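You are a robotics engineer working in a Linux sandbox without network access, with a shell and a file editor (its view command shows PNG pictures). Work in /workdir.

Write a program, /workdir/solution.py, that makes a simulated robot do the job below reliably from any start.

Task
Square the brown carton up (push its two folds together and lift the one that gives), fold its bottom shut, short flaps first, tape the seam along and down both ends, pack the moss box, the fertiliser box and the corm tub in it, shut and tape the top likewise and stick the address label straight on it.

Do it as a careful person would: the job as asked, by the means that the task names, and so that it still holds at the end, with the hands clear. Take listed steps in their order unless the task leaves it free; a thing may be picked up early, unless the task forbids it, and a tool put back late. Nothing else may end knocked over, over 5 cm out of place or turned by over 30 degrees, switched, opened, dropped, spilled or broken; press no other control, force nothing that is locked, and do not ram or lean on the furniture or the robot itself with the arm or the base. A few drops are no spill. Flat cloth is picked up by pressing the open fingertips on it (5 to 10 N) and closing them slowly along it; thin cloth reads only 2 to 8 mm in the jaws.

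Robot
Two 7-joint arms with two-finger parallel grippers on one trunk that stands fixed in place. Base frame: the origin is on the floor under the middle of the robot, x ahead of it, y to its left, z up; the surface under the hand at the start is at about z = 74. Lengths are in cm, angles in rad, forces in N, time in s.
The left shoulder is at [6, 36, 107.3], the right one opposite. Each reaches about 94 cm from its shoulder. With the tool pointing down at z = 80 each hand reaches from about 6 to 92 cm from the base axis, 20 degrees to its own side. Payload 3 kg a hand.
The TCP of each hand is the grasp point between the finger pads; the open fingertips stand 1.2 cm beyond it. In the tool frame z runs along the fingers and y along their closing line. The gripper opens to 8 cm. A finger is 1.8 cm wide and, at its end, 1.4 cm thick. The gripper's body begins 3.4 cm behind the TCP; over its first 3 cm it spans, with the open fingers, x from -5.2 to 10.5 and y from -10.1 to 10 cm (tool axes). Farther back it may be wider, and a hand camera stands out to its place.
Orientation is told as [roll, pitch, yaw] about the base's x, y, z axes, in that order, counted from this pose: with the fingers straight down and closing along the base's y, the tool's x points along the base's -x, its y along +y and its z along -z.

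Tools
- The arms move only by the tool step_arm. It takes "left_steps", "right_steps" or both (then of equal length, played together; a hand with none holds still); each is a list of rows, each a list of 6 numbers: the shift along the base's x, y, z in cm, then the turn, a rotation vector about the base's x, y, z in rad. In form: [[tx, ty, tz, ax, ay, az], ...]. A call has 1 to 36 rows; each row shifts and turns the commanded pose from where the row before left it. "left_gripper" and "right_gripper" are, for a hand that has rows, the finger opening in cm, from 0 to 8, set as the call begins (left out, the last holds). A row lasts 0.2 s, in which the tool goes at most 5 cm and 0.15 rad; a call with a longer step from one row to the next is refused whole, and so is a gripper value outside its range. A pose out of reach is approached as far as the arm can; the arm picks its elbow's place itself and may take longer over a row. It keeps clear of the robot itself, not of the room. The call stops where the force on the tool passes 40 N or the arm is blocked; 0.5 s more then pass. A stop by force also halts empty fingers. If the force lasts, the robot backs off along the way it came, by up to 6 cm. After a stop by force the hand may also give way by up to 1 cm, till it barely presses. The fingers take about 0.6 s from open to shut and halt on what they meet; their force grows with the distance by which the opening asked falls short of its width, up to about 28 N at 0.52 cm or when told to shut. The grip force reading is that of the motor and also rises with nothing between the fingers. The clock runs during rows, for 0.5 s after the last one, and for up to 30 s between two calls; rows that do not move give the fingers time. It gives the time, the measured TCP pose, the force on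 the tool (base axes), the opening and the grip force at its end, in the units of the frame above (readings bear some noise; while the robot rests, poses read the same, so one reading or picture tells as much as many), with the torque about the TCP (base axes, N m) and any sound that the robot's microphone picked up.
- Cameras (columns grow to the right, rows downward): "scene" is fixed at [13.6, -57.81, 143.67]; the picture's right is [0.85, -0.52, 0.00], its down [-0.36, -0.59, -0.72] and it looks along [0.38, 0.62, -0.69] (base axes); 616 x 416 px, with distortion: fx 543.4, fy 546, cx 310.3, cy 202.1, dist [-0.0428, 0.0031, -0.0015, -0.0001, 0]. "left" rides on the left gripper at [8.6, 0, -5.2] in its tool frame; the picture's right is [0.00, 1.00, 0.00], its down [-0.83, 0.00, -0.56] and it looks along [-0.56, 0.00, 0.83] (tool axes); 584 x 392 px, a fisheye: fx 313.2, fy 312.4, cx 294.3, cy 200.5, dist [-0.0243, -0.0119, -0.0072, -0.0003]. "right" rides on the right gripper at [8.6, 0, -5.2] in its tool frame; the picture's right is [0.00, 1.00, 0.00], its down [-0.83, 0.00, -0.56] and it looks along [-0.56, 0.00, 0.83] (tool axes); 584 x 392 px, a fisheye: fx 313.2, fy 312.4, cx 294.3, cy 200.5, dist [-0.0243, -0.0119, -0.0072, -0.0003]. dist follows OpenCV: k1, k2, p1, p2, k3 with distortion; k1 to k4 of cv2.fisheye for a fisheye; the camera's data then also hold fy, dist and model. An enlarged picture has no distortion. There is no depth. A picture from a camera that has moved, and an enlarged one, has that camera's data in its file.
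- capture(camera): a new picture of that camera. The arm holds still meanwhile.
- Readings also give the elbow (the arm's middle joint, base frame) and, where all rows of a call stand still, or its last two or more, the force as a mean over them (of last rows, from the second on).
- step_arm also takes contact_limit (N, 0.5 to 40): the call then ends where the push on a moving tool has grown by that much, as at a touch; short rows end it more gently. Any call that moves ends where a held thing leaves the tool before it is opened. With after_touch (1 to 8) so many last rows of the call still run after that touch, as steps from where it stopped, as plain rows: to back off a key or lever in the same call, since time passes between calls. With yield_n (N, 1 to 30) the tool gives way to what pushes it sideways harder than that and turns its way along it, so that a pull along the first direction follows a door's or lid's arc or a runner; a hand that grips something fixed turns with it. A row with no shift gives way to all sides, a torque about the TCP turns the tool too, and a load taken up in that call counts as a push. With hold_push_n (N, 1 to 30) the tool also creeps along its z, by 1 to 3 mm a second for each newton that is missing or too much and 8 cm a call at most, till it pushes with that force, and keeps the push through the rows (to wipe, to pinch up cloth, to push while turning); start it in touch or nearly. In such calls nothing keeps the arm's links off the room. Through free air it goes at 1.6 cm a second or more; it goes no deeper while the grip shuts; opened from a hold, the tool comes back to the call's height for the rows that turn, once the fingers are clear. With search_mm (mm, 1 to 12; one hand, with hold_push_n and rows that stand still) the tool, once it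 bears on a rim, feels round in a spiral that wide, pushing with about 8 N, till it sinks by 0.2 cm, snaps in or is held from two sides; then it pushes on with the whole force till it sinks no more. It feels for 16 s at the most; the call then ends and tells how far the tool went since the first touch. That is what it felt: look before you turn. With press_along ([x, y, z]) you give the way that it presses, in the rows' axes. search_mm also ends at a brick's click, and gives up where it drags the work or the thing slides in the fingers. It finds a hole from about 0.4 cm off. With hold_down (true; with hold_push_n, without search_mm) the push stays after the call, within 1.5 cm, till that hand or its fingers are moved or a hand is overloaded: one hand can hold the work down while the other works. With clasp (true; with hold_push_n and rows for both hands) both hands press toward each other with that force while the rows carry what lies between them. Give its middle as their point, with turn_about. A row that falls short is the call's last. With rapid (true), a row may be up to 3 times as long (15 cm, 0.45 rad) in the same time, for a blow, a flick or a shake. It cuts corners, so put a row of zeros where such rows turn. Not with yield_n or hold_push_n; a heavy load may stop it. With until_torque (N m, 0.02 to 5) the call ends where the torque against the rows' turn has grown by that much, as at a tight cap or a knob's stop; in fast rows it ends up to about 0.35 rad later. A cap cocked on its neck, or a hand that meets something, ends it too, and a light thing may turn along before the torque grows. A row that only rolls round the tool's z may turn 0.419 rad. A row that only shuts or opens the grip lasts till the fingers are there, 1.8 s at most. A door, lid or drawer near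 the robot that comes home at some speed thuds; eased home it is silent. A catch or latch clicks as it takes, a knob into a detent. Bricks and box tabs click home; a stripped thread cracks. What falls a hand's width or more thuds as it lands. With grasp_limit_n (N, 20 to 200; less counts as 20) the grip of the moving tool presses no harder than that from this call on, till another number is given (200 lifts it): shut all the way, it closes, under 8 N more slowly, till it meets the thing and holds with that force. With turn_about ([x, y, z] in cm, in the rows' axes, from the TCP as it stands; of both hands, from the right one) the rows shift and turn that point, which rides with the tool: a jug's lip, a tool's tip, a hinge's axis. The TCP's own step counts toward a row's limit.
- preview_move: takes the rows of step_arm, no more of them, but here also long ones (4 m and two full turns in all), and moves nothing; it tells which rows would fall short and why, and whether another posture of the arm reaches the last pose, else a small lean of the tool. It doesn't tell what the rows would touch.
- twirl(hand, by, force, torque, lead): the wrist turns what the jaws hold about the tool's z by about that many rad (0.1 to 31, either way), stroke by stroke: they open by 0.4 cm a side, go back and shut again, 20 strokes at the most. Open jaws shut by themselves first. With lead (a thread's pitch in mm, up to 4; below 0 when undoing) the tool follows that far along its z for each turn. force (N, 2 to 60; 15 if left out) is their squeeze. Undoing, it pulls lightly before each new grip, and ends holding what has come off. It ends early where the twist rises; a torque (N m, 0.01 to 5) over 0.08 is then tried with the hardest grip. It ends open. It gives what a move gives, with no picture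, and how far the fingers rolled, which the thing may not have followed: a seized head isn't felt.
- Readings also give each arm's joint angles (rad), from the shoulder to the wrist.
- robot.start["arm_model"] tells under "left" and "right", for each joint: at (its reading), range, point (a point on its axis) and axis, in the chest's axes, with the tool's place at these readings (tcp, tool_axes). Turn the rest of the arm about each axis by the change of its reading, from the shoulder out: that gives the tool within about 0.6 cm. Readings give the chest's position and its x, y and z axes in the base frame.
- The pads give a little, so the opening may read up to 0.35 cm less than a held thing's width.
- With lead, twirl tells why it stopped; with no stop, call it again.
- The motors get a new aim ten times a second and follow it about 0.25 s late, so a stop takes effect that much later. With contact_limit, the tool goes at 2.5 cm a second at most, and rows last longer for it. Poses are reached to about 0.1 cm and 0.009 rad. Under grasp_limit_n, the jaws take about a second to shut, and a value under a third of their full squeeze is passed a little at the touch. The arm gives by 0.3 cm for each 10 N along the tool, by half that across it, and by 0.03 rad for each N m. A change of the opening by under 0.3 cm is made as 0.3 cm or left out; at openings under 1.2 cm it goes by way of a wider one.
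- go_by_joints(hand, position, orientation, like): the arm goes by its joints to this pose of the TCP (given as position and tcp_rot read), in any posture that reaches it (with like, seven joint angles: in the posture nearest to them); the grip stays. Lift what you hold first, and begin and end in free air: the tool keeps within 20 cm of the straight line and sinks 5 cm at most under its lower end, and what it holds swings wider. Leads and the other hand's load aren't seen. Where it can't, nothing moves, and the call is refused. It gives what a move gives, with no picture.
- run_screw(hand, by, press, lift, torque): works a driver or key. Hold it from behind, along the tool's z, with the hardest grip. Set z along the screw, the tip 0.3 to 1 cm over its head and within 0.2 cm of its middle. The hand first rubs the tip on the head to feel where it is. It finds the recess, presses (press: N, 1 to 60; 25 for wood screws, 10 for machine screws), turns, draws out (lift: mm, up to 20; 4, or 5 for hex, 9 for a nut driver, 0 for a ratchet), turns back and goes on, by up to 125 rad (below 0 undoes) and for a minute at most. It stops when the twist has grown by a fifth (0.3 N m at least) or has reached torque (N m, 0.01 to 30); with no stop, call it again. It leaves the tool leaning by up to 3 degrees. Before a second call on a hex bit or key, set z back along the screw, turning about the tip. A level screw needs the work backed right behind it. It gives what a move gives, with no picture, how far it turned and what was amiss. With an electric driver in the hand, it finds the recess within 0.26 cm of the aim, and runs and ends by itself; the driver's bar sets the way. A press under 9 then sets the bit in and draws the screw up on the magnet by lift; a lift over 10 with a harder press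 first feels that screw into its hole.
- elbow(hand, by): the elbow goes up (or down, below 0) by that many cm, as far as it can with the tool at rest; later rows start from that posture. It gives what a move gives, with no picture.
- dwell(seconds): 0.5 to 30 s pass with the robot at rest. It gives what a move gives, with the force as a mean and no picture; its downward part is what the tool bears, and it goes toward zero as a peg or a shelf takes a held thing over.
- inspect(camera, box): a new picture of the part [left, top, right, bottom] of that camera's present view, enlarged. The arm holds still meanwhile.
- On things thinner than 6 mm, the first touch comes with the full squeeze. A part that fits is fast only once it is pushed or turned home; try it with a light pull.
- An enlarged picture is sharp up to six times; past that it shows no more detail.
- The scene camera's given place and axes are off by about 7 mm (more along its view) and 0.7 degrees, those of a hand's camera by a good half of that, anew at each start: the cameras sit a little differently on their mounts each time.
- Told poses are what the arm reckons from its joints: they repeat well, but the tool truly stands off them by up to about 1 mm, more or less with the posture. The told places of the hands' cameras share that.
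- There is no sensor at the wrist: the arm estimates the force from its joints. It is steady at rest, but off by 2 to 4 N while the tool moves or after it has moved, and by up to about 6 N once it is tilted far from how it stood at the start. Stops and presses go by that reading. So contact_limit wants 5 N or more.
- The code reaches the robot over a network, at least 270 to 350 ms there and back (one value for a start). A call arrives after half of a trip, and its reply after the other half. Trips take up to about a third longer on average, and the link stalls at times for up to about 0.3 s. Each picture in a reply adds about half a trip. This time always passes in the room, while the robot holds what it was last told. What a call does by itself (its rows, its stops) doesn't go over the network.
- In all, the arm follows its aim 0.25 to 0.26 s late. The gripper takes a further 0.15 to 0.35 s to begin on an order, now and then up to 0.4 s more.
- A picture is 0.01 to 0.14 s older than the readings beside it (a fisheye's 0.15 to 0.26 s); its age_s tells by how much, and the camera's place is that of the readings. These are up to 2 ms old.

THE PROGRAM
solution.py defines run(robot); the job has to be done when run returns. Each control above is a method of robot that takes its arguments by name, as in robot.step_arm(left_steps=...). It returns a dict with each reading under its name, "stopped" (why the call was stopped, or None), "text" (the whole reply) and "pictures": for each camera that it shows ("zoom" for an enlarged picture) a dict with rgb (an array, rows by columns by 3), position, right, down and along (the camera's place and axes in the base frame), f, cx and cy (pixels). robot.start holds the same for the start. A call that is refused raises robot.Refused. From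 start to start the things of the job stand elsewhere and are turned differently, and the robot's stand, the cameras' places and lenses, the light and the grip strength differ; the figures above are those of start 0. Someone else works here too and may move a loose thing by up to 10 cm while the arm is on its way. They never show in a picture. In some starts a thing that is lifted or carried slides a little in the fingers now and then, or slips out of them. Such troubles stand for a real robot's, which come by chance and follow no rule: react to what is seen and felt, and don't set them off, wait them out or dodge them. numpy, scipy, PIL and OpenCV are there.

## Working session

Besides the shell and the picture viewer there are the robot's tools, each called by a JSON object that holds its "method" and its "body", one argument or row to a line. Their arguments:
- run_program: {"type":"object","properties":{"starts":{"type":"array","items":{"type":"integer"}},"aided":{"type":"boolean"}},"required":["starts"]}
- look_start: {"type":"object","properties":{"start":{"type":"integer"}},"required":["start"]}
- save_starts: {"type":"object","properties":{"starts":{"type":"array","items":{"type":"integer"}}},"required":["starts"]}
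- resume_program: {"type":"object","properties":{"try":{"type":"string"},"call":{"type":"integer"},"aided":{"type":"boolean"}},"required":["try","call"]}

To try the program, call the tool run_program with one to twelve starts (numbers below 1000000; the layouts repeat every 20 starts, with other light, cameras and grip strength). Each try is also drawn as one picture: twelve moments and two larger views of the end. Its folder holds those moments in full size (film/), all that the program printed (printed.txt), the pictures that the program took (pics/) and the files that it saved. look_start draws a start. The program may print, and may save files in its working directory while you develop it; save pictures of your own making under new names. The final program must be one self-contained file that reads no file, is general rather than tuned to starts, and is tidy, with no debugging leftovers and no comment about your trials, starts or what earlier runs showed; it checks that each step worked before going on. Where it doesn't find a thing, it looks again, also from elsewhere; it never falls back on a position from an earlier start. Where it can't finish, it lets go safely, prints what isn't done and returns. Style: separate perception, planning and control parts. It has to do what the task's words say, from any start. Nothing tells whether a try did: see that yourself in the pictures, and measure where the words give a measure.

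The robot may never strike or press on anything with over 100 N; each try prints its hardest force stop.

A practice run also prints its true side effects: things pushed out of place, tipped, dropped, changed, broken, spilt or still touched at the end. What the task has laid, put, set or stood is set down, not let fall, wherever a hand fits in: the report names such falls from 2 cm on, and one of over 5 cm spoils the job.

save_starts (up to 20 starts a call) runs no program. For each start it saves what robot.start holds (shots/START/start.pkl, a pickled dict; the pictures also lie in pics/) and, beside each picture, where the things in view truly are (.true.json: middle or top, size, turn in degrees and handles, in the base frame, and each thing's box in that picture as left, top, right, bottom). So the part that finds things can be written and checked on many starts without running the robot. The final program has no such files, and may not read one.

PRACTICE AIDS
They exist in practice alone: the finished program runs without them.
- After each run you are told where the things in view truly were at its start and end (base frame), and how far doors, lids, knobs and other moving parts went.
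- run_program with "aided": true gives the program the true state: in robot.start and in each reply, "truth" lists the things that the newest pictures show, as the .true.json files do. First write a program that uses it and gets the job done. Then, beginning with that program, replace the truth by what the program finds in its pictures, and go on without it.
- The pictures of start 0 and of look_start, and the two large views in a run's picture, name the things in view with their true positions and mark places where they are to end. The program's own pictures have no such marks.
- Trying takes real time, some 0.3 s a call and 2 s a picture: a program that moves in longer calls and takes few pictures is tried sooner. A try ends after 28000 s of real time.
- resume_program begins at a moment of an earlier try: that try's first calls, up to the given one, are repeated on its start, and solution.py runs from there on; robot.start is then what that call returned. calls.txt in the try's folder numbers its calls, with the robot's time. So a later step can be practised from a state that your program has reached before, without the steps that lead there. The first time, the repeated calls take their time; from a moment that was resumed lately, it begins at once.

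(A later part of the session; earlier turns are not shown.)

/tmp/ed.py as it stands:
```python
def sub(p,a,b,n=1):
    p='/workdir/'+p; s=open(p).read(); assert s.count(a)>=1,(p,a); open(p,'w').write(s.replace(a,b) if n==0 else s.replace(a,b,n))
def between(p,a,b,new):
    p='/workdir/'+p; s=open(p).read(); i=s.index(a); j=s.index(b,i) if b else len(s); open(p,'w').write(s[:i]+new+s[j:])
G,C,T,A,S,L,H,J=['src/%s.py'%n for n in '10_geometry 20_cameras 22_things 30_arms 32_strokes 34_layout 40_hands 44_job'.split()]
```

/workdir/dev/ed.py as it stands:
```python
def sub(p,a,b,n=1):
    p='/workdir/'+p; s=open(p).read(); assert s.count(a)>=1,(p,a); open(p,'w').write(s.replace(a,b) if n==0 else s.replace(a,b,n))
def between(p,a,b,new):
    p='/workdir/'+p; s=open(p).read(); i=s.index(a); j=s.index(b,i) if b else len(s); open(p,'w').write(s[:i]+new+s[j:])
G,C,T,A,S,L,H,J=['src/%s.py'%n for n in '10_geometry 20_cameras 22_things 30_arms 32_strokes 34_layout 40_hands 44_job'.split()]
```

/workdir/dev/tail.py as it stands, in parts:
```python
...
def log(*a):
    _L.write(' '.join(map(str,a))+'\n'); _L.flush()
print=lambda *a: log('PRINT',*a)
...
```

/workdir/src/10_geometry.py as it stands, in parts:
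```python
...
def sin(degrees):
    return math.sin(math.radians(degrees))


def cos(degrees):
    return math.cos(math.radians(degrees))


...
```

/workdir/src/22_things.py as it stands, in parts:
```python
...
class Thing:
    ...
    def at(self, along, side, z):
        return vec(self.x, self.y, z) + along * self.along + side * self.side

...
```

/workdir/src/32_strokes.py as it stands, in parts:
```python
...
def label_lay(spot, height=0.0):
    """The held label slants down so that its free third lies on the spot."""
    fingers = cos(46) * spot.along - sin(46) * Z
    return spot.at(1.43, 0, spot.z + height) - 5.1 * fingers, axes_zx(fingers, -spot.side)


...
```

View /tmp/a.png

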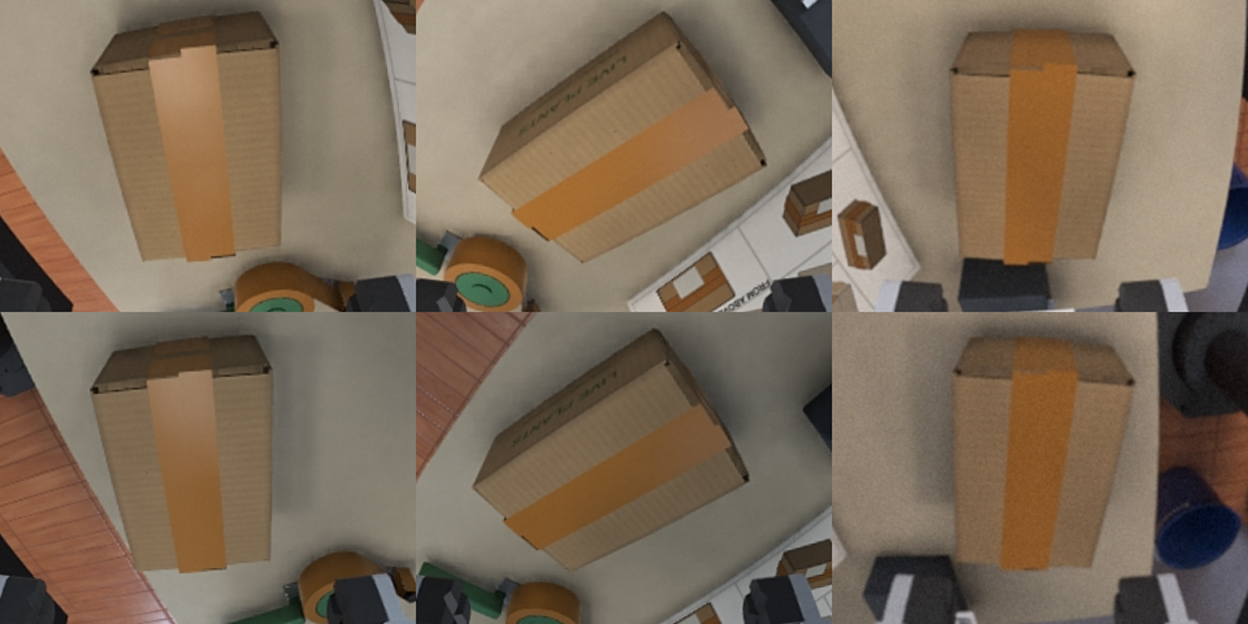

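```bash
cd /workdir; sed -n 288,423p src/44_job.py; awk '/STEP 8/,/STEP 10/' runs/092_start161/log.txt | grep -E "FIT|spread_flaps" | cut -c1-170; awk '/STEP 8/,/STEP 10/' runs/092_start163/log.txt | grep -E "FIT|spread_flaps|travel:28" | cut -c1-170
```

```text
            return
        hands, standing, lying = self.hands, self.carton_in_place(), self.places[TURNING]
        self.states = [standing, lying, replace(lying, x=standing.x, y=standing.y)]

        def pair(part, half_width, lift=0.0):
            return clasp_pair(standing, lying, part, half_width, lift)

        self.travel_both(("clasp left", "clasp right"), pair(0, 13, 12), pair(0, 10), pair(0.5, 10), pair(1, 10))
        hands.both(pair(0, 12, 3), step=3, grip=5)
        hands.both(pair(0, 12), step=1)
        hands.both(pair(0, 11), step=1)
        hands.both(pair(0, 9.95), step=0.2)
        hands.both(pair(0, 9.95, 1.5), step=0.5)
        hands.both(*[pair(k / 9, 9.95, 1.5) for k in range(1, 10)], step=1.5, turn=0.1)
        hands.both(pair(1, 9.95, 0.3), pair(1, 10.8, 0.3), step=0.3)
        hands.both(pair(1, 12, 0.3), pair(1, 12, 5), step=1)
        hands.both(pair(1, 14, 18), step=3)
        self.look_at_carton(lying)

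    def stand_upright(self):
        self.stand(replace(self.places[TOP], flaps=(OPEN, SHUT)))

    # ---------------------------------------------------------------------------- packing

    def spread_flaps(self):
        """Bends the long flaps outwards, so that the hand can reach down into the carton."""
        hands, carton = self.hands, self.carton_in_place()
        self.travel_both(("spread left", "far side"), *[spread_pair(carton, *at) for at in ((22, 10), (22,), (-100,))])
        hands.both(spread_pair(carton, 22, 4), step=2, grip=5)
        hands.both(spread_pair(carton, 22), step=1)
        hands.both(*[spread_pair(carton, angle) for angle in range(0, -101, -20)], step=0.5)
        hands.wait(5)
        hands.both(*[spread_pair(carton, *at) for at in ((-70,), (-40,), (-30, 3))], step=1)
        hands.both(spread_pair(carton, -30, 12), step=3)
        spread = carton.with_flaps(*carton.flaps[0][:2], *SPREAD[2:])
        if max(self.look_at_carton(spread, carton).flaps[0][2:]) > -35:
            raise Trouble("the long flaps do not stay spread")

    def is_packed(self, name):
        """Whether the article's colour shows inside the carton, from over its own half or the other one."""
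        carton, (along, floor) = self.world.carton, PACKING[name]
        inside = patch(carton.at(0, 0, floor + 3), 9 * carton.along, 5.5 * carton.side)
        for half, posture in sorted(((3, "pack, camera left"), (-3, "pack, camera right")), key=lambda way: -way[0] * along):
            self.travel("left", posture, pack_pose(carton, half, 100))
            if coloured_share(self.eyes.look("left"), GOODS[name][0], inside) > 0.03:
                return True
        return False

    def pack(self, name):
        if name not in self.world.goods:
            return
        hands, carton = self.hands, self.carton_in_place()
        along, floor = PACKING[name]
        article, grip = self.take(name)
        if grip.pitch:
            self.set_down(best_spot(self.planner, self.world, article, TOP.occupied(carton), carton), grip)
            article, grip = self.take(name, pitches=(0,))
        inward = -np.sign(along)
        low = max(79.9, floor + article.size[2] + TIP - GRIP_DEPTH + 0.1)
        self.travel("left", "pack, camera left" if along > 0 else "pack, camera right",
                    pack_pose(carton, along + inward, 100), pack_pose(carton, along, low))
        hands.go("left", pack_pose(carton, along + inward, 92), step=3)
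        hands.go("left", pack_pose(carton, along + inward, low + 5), pack_pose(carton, along, low + 2.5), step=1)
        hands.go("left", pack_pose(carton, along, low), step=0.3, contact_limit=25)
        self.let_go_of(grip)
        hands.go("left", pack_pose(carton, along + inward / 2, 86), step=1)
        hands.go("left", pack_pose(carton, along + inward, 100), step=3)
        if not self.is_packed(name):
            self.lost = replace(article, x=carton.x, y=carton.y)
            raise Trouble("the %s is not seen in the carton" % name)

    # ---------------------------------------------------------------------------- closing

    def fold_short_flaps(self):
        """Bends both short flaps well past flat, as far as the load allows, since they spring back."""
        hands, carton = self.hands, self.carton_in_place()
        radius, limits, rest = (3.3, (121, 106), 60) if carton.stance == "upright" else (2.3, (150, 150), 80)

        def pair(angle):
            return short_flap_pair(carton, angle, radius, np.interp(angle, [0, 60, 150], [60, 50, 44]), limits)

        start = min(-25, *[angle - 20 for angle in carton.flaps[0][:2]])
        self.travel_both(("end left", "end right"), [shifted(backed(pose, 4), 8 * Z) for pose in pair(start)], pair(start), pair(120))
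        hands.both(pair(start), step=2, grip=4)
        hands.both(*[pair(angle) for angle in (0, 20, 40, 60, 90, limits[1] - 25)], step=0.5)
        hands.both(pair(limits[0]), step=0.15)
        hands.wait(7)
        hands.both(pair(100), pair(rest - 5), [shifted(backed(pose, 4), 2 * Z) for pose in pair(rest - 5)], step=0.6)
        hands.both([shifted(backed(pose, 10), 10 * Z) for pose in pair(rest - 5)], step=3)
        folded = carton.with_flaps(rest, rest, *carton.flaps[0][2:])
        if min(self.look_at_carton(folded, carton).flaps[0][:2]) < 40:
            raise Trouble("the short flaps have sprung back")

    def hold_short_flaps(self):
        """The right hand keeps the short flaps flat. The empty carton tips easily, so it is held between their tips."""
        hands, carton = self.hands, self.world.carton
        if carton.stance == "upright":
            hands.go("right", short_flap_holder(carton, 5.5), step=2, grip=8)
            hands.go("right", short_flap_holder(carton, -0.3), step=0.4)
        else:
            hands.go("right", short_flap_holder(carton, 3), step=2, grip=2.8)
            hands.go("right", short_flap_holder(carton, -0.2), step=0.6)
            hands.grip("right", 4.6)
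            hands.go("right", short_flap_holder(carton, -1.4), step=0.3)

    def fold_long_flaps(self):
        """Folds both long flaps over the short ones and creases them, so that they stay half shut."""
        if min(self.world.carton.flaps[0][2:]) > 36:
            return
        hands, carton = self.hands, self.carton_in_place()
        self.states = [carton, carton.with_flaps(90, 90, CREASED[2], carton.flaps[0][3]), carton.with_flaps(*CREASED)]
        near, far = [min(angle, 0) for angle in carton.flaps[0][2:]]
        start = near_flap_pose(carton, near - 16)
        near_way = [near_flap_pose(carton, angle) for angle in (near / 2, 0, 20, 45, 70, 94)]
        far_way = [far_flap_pose(carton, angle) for angle in (far, far * 2 / 3, far / 3, 0, 20, 45, 70, 97)]
        self.travel("left", "near side", shifted(backed(start, 4), 3 * Z), *near_way[1::2])
        self.travel("right", "far side", short_flap_holder(carton, 12), short_flap_holder(carton, 0), far_way[0])
        self.hold_short_flaps()
        hands.go("left", start, step=1.5, grip=5)
        hands.go("left", *near_way, step=0.5)
        hands.go("left", shifted(near_way[-1], -0.65 * Z), step=0.2)
        if carton.stance == "on flaps":
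            hands.grip("right", 3)
        hands.go("right", short_flap_holder(carton, 3, 3.3), short_flap_holder(carton, 9, 4), step=1)
        outside = shifted(far_way[0], 2 * carton.side)
        hands.go("right", shifted(outside, 7 * Z), step=2, grip=5)
        hands.go("right", outside, step=1)
        hands.go("right", *far_way, step=0.5)
        hands.wait(6)
        hands.both(*[(near_flap_pose(carton, angle), far_flap_pose(carton, angle)) for angle in (70, 45, 20)], step=0.7)
        hands.both((shifted(near_flap_pose(carton, -10), 7 * Z), shifted(far_flap_pose(carton, 0), 12 * Z)), step=1.5)
        if min(self.look_at_carton(carton.with_flaps(*CREASED), carton).flaps[0][2:]) < 36:
            raise Trouble("the long flaps have sprung back")

    # ---------------------------------------------------------------------------- taping

  FIT Carton  (52.3 -16.6 -101.3 0.0 -0.8 -2.2 -0.4 6.4) v4 ERR -0.06 0.10 0.2 | z78.7 w88 T0,0,5,0 B90,90,90,90
  #293 step spread_flaps:316 L(48.0 -15.7 93.3) F(-0 -1 0) o5.02 R(56.5 -17.4 93.3) F(2 2 -1) o4.99
  #294 step spread_flaps:317 L(48.0 -15.7 89.3) F(0 -0 -0) o5.02 R(56.6 -17.4 89.2) F(1 2 -3) o4.99
  #295 step spread_flaps:318 L(45.4 -15.1 89.7) F(5 -1 1) o5.02 R(59.4 -17.9 89.5) F(-3 2 1) o4.99 STOP stopped in row 9 (left hand): the force on the tool passed its lim
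  FIT Carton  (50.7 -16.2 -101.8 0.0 -0.8 -1.5 -4.9 -1.5) v4 ERR -0.12 0.17 -0.2 | z78.7 w88 T0,0,-4,-4 B90,90,90,90
  #315 step spread_flaps:316 L(46.5 -15.4 93.4) F(-1 -0 2) o5.02 R(54.9 -17.1 93.3) F(2 2 -2) o4.99
  #316 step spread_flaps:317 L(46.5 -15.4 89.3) F(-0 -1 2) o5.02 R(54.9 -17.1 89.3) F(1 1 -2) o4.99
  #317 step spread_flaps:318 L(40.0 -14.0 84.2) F(2 1 5) o5.02 R(61.1 -18.3 84.2) F(-1 1 7) o4.99
  #318 dwel spread_flaps:319 L(40.0 -14.0 84.2) F(2 1 4) o5.02 R(61.1 -18.3 84.2) F(-0 1 6) o4.99
  #319 step spread_flaps:320 L(42.4 -14.5 92.1) F(1 -1 0) o5.02 R(58.9 -18.0 92.1) F(1 3 -3) o4.99
  #320 step spread_flaps:321 L(42.4 -14.5 101.1) F(0 -0 1) o5.02 R(58.9 -17.9 101.1) F(2 2 -4) o4.99
  FIT Carton  (50.7 -16.2 -101.2 0.0 -0.4 0.4 -55.5 -55.5) v4 ERR -0.13 -0.04 0.9 | z78.7 w88 T0,0,-58,-57 B90,90,90,90
  #257 go_b travel:28 L(33.6 -4.1 93.9) F(2 3 1) o5.02 q(0.6 0.0 0.6 2.6 -1.6 0.9 -0.7)
  FIT Carton  (52.5 -16.2 -101.8 0.0 -0.4 -1.1 -0.4 6.8) v4 ERR -0.10 0.27 -0.2 | z78.8 w88 T-1,0,5,0 B90,90,90,90
  #277 go_b travel:28 L(48.4 -15.2 99.2) F(0 1 0) o3.04 q(0.8 0.3 0.1 2.0 -0.7 0.6 1.3)
  #278 go_b travel:28 R(56.8 -17.0 99.3) F(-0 -0 2) o5.02 q(0.3 0.3 0.0 1.8 0.2 1.5 -2.7)
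  #279 step spread_flaps:316 L(48.2 -15.3 93.3) F(0 2 0) o5.02 R(56.6 -17.0 93.3) F(-1 0 1) o5.02
  #280 step spread_flaps:317 L(48.3 -15.3 89.3) F(0 1 -0) o5.02 R(56.7 -17.0 89.3) F(-1 1 3) o5.02
  #281 step spread_flaps:318 L(41.7 -14.0 84.3) F(4 1 5) o5.05 R(63.0 -18.3 84.2) F(-3 1 11) o5.02
  #282 dwel spread_flaps:319 L(41.7 -14.0 84.3) F(3 1 4) o5.05 R(63.0 -18.3 84.1) F(-3 1 10) o5.02
  #283 step spread_flaps:320 L(44.1 -14.5 92.1) F(-0 2 -1) o5.02 R(60.7 -17.9 92.1) F(-1 -0 1) o5.02
  #284 step spread_flaps:321 L(44.0 -14.4 101.1) F(1 1 -0) o5.02 R(60.7 -17.9 101.1) F(-1 1 1) o5.02
  FIT Carton  (52.7 -16.2 -101.6 0.0 0.0 1.1 -56.6 -51.0) v4 ERR -0.08 0.21 0.5 | z78.7 w88 T-1,0,-58,-56 B90,90,90,90
```

```bash
cd /workdir; python3 - <<'E'
import glob,re
for d in sorted(glob.glob('runs/0[89]*')):
    try: L=open(d+'/log.txt').read().splitlines()
    except: continue
    if not any('The job is done' in l for l in L): continue
    lab=[l for l in L if 'FIT Label' in l][-1]; car=[l for l in L if 'FIT Carton' in l][-1]
    a=[float(x) for x in re.search(r'\((.*?)\)',lab).group(1).split()]; c=[float(x) for x in re.search(r'\((.*?)\)',car).group(1).split()]
    import math
    y=math.radians(c[2]); dx,dy=a[0]-c[0],a[1]-c[1]
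    print(d[5:].replace('_start',':'),'%.1f %.1f %.1f;'%(dx*math.cos(y)+dy*math.sin(y),-dx*math.sin(y)+dy*math.cos(y),(a[2]-c[2]+90)%180-90),end=' ')
E
echo; cat runs/0[89]*/log.txt | grep "PRINT Trouble" | sed 's/PRINT Trouble while trying to //; s/a move was stopped: stopped//; s/in row [0-9]* //' | cut -c1-100 | sort | uniq -c | sort -rn | head -40
```

```text
080:110 1.3 -3.4 0.0; 085:127 0.1 -3.0 -1.1; 085:129 0.8 -3.4 0.1; 085:133 1.0 -3.4 -0.4; 085:134 0.9 -3.0 0.0; 089:145 0.7 -3.4 0.8; 089:151 0.5 -3.3 0.3; 089:152 0.8 -3.2 0.0; 089:155 0.4 -3.1 0.0; 089:156 0.7 -3.5 0.0; 089:157 0.6 -3.5 -0.8; 089:158 0.5 -3.3 0.2; 092:160 0.9 -3.4 0.9; 092:161 0.6 -3.4 -0.7; 092:162 0.9 -3.1 0.0; 092:163 0.5 -3.3 0.4; 092:164 0.7 -3.1 0.3; 092:166 0.9 -3.6 0.0; 092:168 0.6 -3.1 -1.5; 092:179 0.5 -3.4 -1.2; 
      6 tape the bottom: no way found for the right arm.
      5 tape the bottom: the left hand fell short of its aim.
      4 pack the fertiliser box: the jaws could not be set round the fertiliser box.
      4 pack the corm tub: the corm tub was not found.
      4 make room: the jaws could not be set round the fertiliser box.
      3 tape the bottom: no way found for the left arm.
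      3 tape the bottom:  (right hand): the held thing left the tool; the commanded pose is now the measured
      3 stand it upright: the carton does not stand.
      3 make room:  (left hand): the held thing left the tool; the commanded pose is now the measured one.
      3 exp: the tape gun was not found.
      3 exp:  (right hand): the force on the tool passed its limit at 40 N (the readings are from after the 
      2 tape the top:  (right hand): the held thing left the tool; the commanded pose is now the measured on
      2 tape the bottom: the tape gun has slipped in the jaws.
      1 tape the bottom:  (right hand): the force on the tool passed its limit at 46 N (the readings are fro
      1 stand it upright:  (left hand): the force on the tool passed its limit at 46 N (the readings are fro
      1 stand it upright:  (left hand): the force on the tool passed its limit at 45 N (the readings are fro
      1 stand it upright:  (left hand): the force on the tool passed its limit at 41 N (the readings are fro
      1 stand it bottom up: the left hand fell short of its aim.
      1 stand it bottom up: no way found for the left arm.
      1 spread the top's long flaps:  (left hand): the force on the tool passed its limit at 40 N (the readi
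      1 pack the moss box: the moss box is not in the jaws.
      1 pack the fertiliser box:  (left hand): the held thing left the tool; the commanded pose is now the m
      1 pack the corm tub:  (left hand): the held thing left the tool; the commanded pose is now the measure
      1 make room: the corm tub is not in the jaws.
      1 exp:  (right hand): the held thing left the tool; the commanded pose is now the measured one.
```

```bash
cd /workdir; ls pics | head -30
```

```text
(no output)
```

```bash
cd /workdir; ls -la pics | head; ls runs | head -20; ls runs/00[2-4]*/pics | grep -i zoom | head
```

```text
total 8
drwxr-xr-x 2 agent agent 4096 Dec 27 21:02 .
drwxr-xr-x 9 agent agent 4096 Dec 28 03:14 ..
002_start5
003_start18
004_start0
005_start16
006_start16
007_start16
008_start16
009_start16
010_start16
011_start16
012_start16
013_start16
014_start16
015_start16
016_start16
017_start16
018_start16
019_start16
020_start16
021_start16
003_zoom.json
003_zoom.png
004_zoom.json
004_zoom.png
005_zoom.json
005_zoom.png
011_zoom.json
011_zoom.png
015_zoom.json
015_zoom.png
```

```bash
cd /workdir; python3 - <<'E'
exec(open('dev/lib.py').read())
import glob
fs=sorted(glob.glob('runs/00[2-4]*/pics/*zoom.png')); print(fs)
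import cv2, numpy as np
ims=[cv2.resize(cv2.imread(f),(400,280)) for f in fs[:9]]
while len(ims)%3: ims.append(ims[0]*0)
cv2.imwrite('/tmp/a.png',np.vstack([np.hstack(ims[i:i+3]) for i in range(0,len(ims),3)]))
E
```

```text
['runs/002_start5/pics/003_zoom.png', 'runs/002_start5/pics/004_zoom.png', 'runs/002_start5/pics/005_zoom.png', 'runs/002_start5/pics/011_zoom.png', 'runs/002_start5/pics/015_zoom.png', 'runs/002_start5/pics/020_zoom.png', 'runs/003_start18/pics/073_zoom.png', 'runs/003_start18/pics/076_zoom.png']
```

View /tmp/a.png

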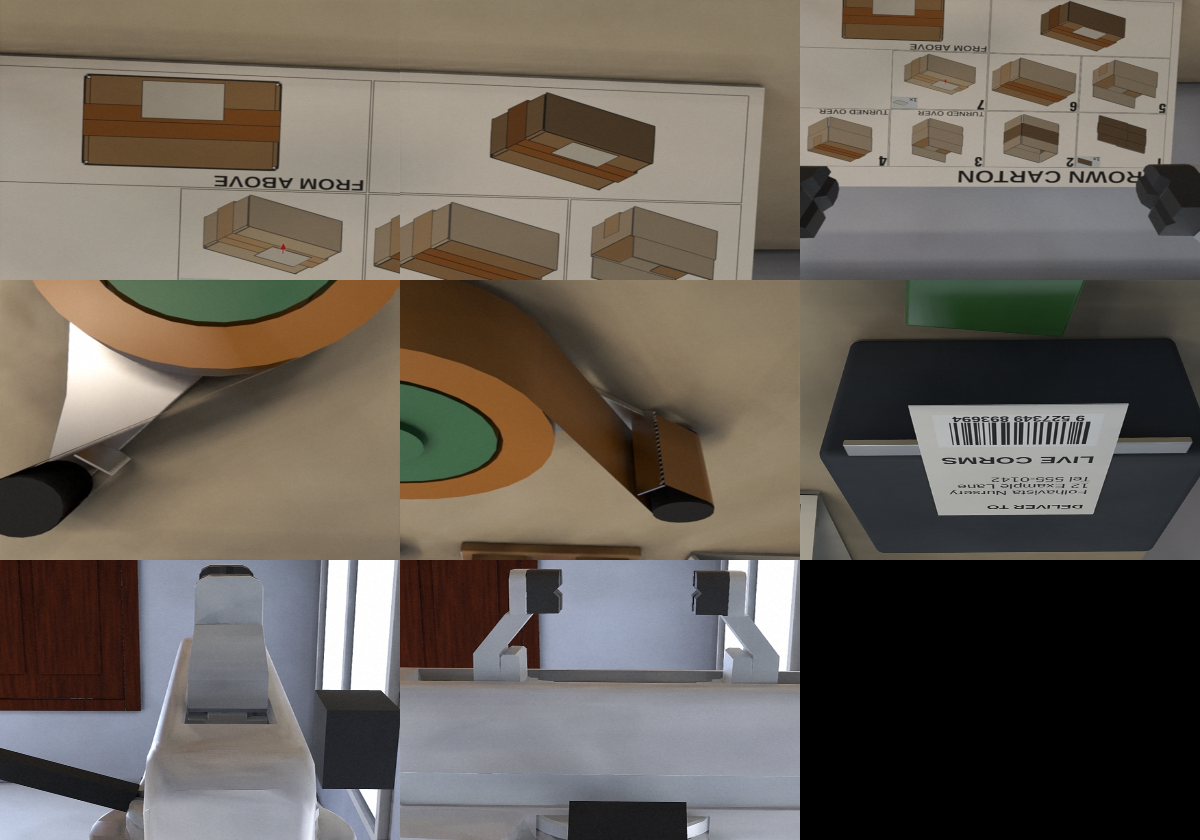

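```bash
cd /workdir; sed -n 258,358p src/22_things.py; grep -n "GOODS = " -A6 src/*.py; grep -n "class Grip" -B8 -A75 src/34_layout.py
```

```text
@dataclass
class Article(Thing):
    """One of the goods; size is its length, width and height as it rests."""
    name: str = ""
    size: tuple = ()

    @property
    def top(self):
        return TABLE + self.size[2]

    @property
    def round(self):
        return self.name == "corm tub" and self.size[2] > self.size[0]

    def steps(self):
        return vec(0.6, 0.6, 0.0 if self.round else 10.0)

    def boxes(self):
        return [upright_box(self.x, self.y, self.yaw, *self.size)]

    def solids(self):
        if self.name != "corm tub":
            return super().solids()
        if self.round:
            return [np.vstack([disc(self.at(0, 0, self.top - d), 2.55) for d in (0, 1.1)])]
        axes = np.column_stack([self.side, Z])
        return [np.vstack([disc(self.at(2.6 - d, 0, TABLE + 2.55), 2.55, axes) for d in (0, 1.1)])]


# Colour and the ways of resting (the usual one first) of the goods, in the order of packing.
GOODS = {
    "moss box": ("green", [(9.5, 4.5, 4.0), (9.5, 4.0, 4.5), (4.5, 4.0, 9.5)]),
    "fertiliser box": ("yellow", [(7.0, 4.0, 3.0), (7.0, 3.0, 4.0), (4.0, 3.0, 7.0)]),
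    "corm tub": ("purple", [(5.1, 5.1, 5.15), (5.15, 5.1, 5.1)]),
}
PRINTED = 0.5  # the least share of a printed thing's outline that shows its colour


def best_views(views, point, count=3):
    """The views that show the point most centrally and from nearest by."""
    def badness(view):
        ray = (point - view.place) @ view.axes
        around = point + 4 * level_grid(vec(-1, 0, 1), vec(-1, 0, 1), 0.0)
        return np.linalg.norm(ray) ** 2 / max(ray[2], 1.0) + 60 * (1 - view.sample(view.free, around).mean())
    return sorted(views, key=badness)[:count]


def find_thing(views, colour, z, size, guesses_at, reach, cover=0.7, **where):
    """Tries the guesses at each patch of the colour in turn."""
    for x, y in colour_spots(views, colour, z, size, **where):
        found = fit_outline(best_views(views, vec(x, y, z)), colour, guesses_at(x, y), reach, cover)
        if found:
            return found
    return None


def find_flat_carton(views):
    flat = find_thing(views, "card", TABLE + 0.7, 16, lambda x, y: [
        FlatCarton(x, y, yaw) for yaw in range(-150, 0, 45)], 28, within=25.0)
    return flat and replace(flat, yaw=wrap(flat.yaw + 80, 180) - 80)


def find_gun(views, near=None):
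    """The roll with its green hub marks the gun; the handle then gives its heading."""
    where = dict(near=vec(58, -45), within=25.0) if near is None else dict(near=near.at(*Gun.HUB, 0), within=16.0)
    for x, y in colour_spots(views, "green", 79.4, 6, count=4, **where):
        if colour_map(views, "card", disc(vec(x, y, 79.2), 4.7)[None]).mean() > -0.2:
            guesses = [Gun(*Gun(x, y, yaw).at(*-vec(*Gun.HUB), 0)[:2], yaw) for yaw in range(-180, 180, 15)]
            found = fit_outline(best_views(views, vec(x - 5, y, 78)), "green", guesses, 20)
            if found:
                return replace(found, yaw=wrap(found.yaw))
    return None


def find_feeder(views):
    feeder = find_thing(views, "dark", TABLE + 5, 10, lambda x, y: [Feeder(x, y, yaw) for yaw in (-15, 15)], 14,
                        PRINTED, near=vec(65, 12), within=20.0, count=3)
    return feeder and replace(feeder, yaw=wrap(feeder.yaw, 90))


def find_article(views, name, any_way=False, **where):
    colour, sizes = GOODS[name]

    def guesses(x, y):
        ways = [Article(x, y, 0.0, name, size) for size in (sizes if any_way else sizes[:1])]
        return [replace(way, yaw=yaw) for way in ways
                for yaw in ([0] if way.round else range(0, 360 if name == "corm tub" else 180, 45))]
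    return find_thing(views, colour, TABLE + sizes[0][2] - 0.7, 4, guesses, 9, PRINTED, count=4, **where)


def find_carton(views, guesses):
    """The carton in one of the guessed states, where it is guessed or else at a patch of card nearby."""
    found = fit_outline(views, "card", guesses, 27)
    for x, y in [] if found or not views else colour_spots(views, "card", TABLE + 6, 12, guesses[0].values(), 16.0, 1):
        found = fit_outline(views, "card", [replace(guess, x=x, y=y, yaw=guess.yaw + turn)
                                            for guess in guesses for turn in (-25, 0, 25)], 27)
    return found


src/22_things.py:290:GOODS = {
src/22_things.py-291-    "moss box": ("green", [(9.5, 4.5, 4.0), (9.5, 4.0, 4.5), (4.5, 4.0, 9.5)]),
src/22_things.py-292-    "fertiliser box": ("yellow", [(7.0, 4.0, 3.0), (7.0, 3.0, 4.0), (4.0, 3.0, 7.0)]),
src/22_things.py-293-    "corm tub": ("purple", [(5.1, 5.1, 5.15), (5.15, 5.1, 5.1)]),
src/22_things.py-294-}
src/22_things.py-295-PRINTED = 0.5  # the least share of a printed thing's outline that shows its colour
src/22_things.py-296-
232-        return SQUARING.reach(planner, place) + min(0.0, drag_track(world, place)[1] + 0.4)
233-    return drag_track(world, best_place(places, scores, correction)[1])[0]
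234-
235-
236-GRIP_DEPTH, PITCHES = 1.3, (0, 20, 35)
237-
238-
239-@dataclass
240:class Grip:
241-    """How an article is held: the tool's pose, the width between the jaws and how far the hand leans back."""
242-    pose: tuple
243-    width: float
244-    pitch: float
245-
246-    @property
247-    def opening(self):
248-        return min(8.0, self.width + 2.4)
249-
250-    def resembles(self, other):
251-        shift, turn = self.pose[0] - other.pose[0], turn_between(self.pose[1], other.pose[1])
252-        return np.linalg.norm(shift) < 2 and np.linalg.norm(turn) < math.radians(14)
253-
254-    def load(self, article):
255-        """The held article as balls in the tool's axes."""
256-        length, height = max(article.size[:2]), article.size[2]
257-        radius = math.hypot(min(article.size[:2]), height) / 2
258-        reach = max(0.0, length / 2 - radius + 0.5) * (Y if self.width == length else X)
259-        middle = (TIP - GRIP_DEPTH + height / 2) * Z
260-        return np.array(row_of_balls(middle - reach, middle + reach, radius, 3))
261-
262-
263-def grip_options(article, pitches):
264-    """(drawback, grip) for the ways in which the left hand can take the article from above."""
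265-    if article.round:
266-        ways = [(yaw, article.size[1], 0.0) for yaw in range(0, 360, 30)]
267-    else:
268-        ways = [(article.yaw + turn, article.size[1], 0.0) for turn in (0, 180)]
269-        ways += [(article.yaw + turn, article.size[0], 1.3) for turn in (90, 270) if article.size[0] < 7.2]
270-    for (yaw, width, drawback), roll, pitch in product(ways, (0, -6, 6, -12, 12), pitches):
271-        tool = rotation(heading(yaw), roll) @ rotation(heading(yaw - 90), pitch) @ axes_zx(-Z, heading(yaw))
272-        pose = article.at(0, 0, article.top - GRIP_DEPTH) - TIP * tool[:, 2], tool
273-        yield drawback + abs(roll) / 10 + pitch / 15 + abs(wrap(yaw - 165)) / 300, Grip(pose, width, pitch)
274-
275-
276-def hand_gap(pose, boxes, opening=4.5):
277-    return float(gap_to_boxes(placed(np.vstack([PALM_BALLS, finger_balls(opening)]), pose), boxes))
278-
279-
280-def rank_grips(article, boxes, pitches=(0,)):
281-    """(worth, grip) for each grip among the boxes, the best first."""
282-    boxes = [box.widened() for box in boxes]
283-    ranked = [(ease(2 * hand_gap(grip.pose, boxes, grip.opening) + 0.5) - drawback, grip)
284-              for drawback, grip in grip_options(article, pitches)]
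285-    return sorted(ranked, key=lambda option: -option[0])
286-
287-
288-def grip_worth(article, boxes, pitches=(0,)):
289-    return rank_grips(article, boxes, pitches)[0][0]
290-
291-
292-def spots_for(planner, world, article):
293-    """The places within the left hand's reach where the article can stand on the table."""
294-    xs, ys = np.arange(24.0, 80), np.arange(world.feeder.y - 36, world.feeder.y + 14)
295-    places = np.stack(np.meshgrid(xs, ys, [0] if article.round else np.arange(0, 180, 30)), -1).reshape(-1, 3)
296-    places = places[np.linalg.norm(places[:, :2] - planner.arms["left"].points[0][:2], axis=1) < 77]
297-    foot = slab_balls(*article.size[:2], TABLE + 1)
298-    on_table = world.bench.inside(at_places(foot, places)).min(axis=1) > 1.0
299-    return places[on_table & (gaps_at(foot, places, world.lacking(article).boxes()) > 0.5)]
300-
301-
302-def packing_worth(world, ready):
303-    """How easy the goods are to grip, each in its turn, beside the carton that is ready for packing."""
304-    worth, world = 0.0, replace(world, carton=ready)
305-    for article in [world.goods[name] for name in GOODS if name in world.goods]:
306-        world = world.lacking(article)
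307-        worth += grip_worth(article, world.boxes())
308-    return worth
309-
310-
311-def clearance_worth(article, occupied):
312-    return ease(2 * float(gap_to_boxes(occupied, [article.boxes()[0].widened()])))
313-
314-
315-def best_spot(planner, world, article, occupied, ready):
```

```bash
cd /workdir; python3 - <<'E'
exec(open('/workdir/dev/ed.py').read())
sub(S,"return spot.at(1.43, 0, spot.z + height) - 5.1 * fingers","return spot.at(0.9, 0, spot.z + height) - 5.1 * fingers")
E
./build 99
```

```text
smoke ok
```

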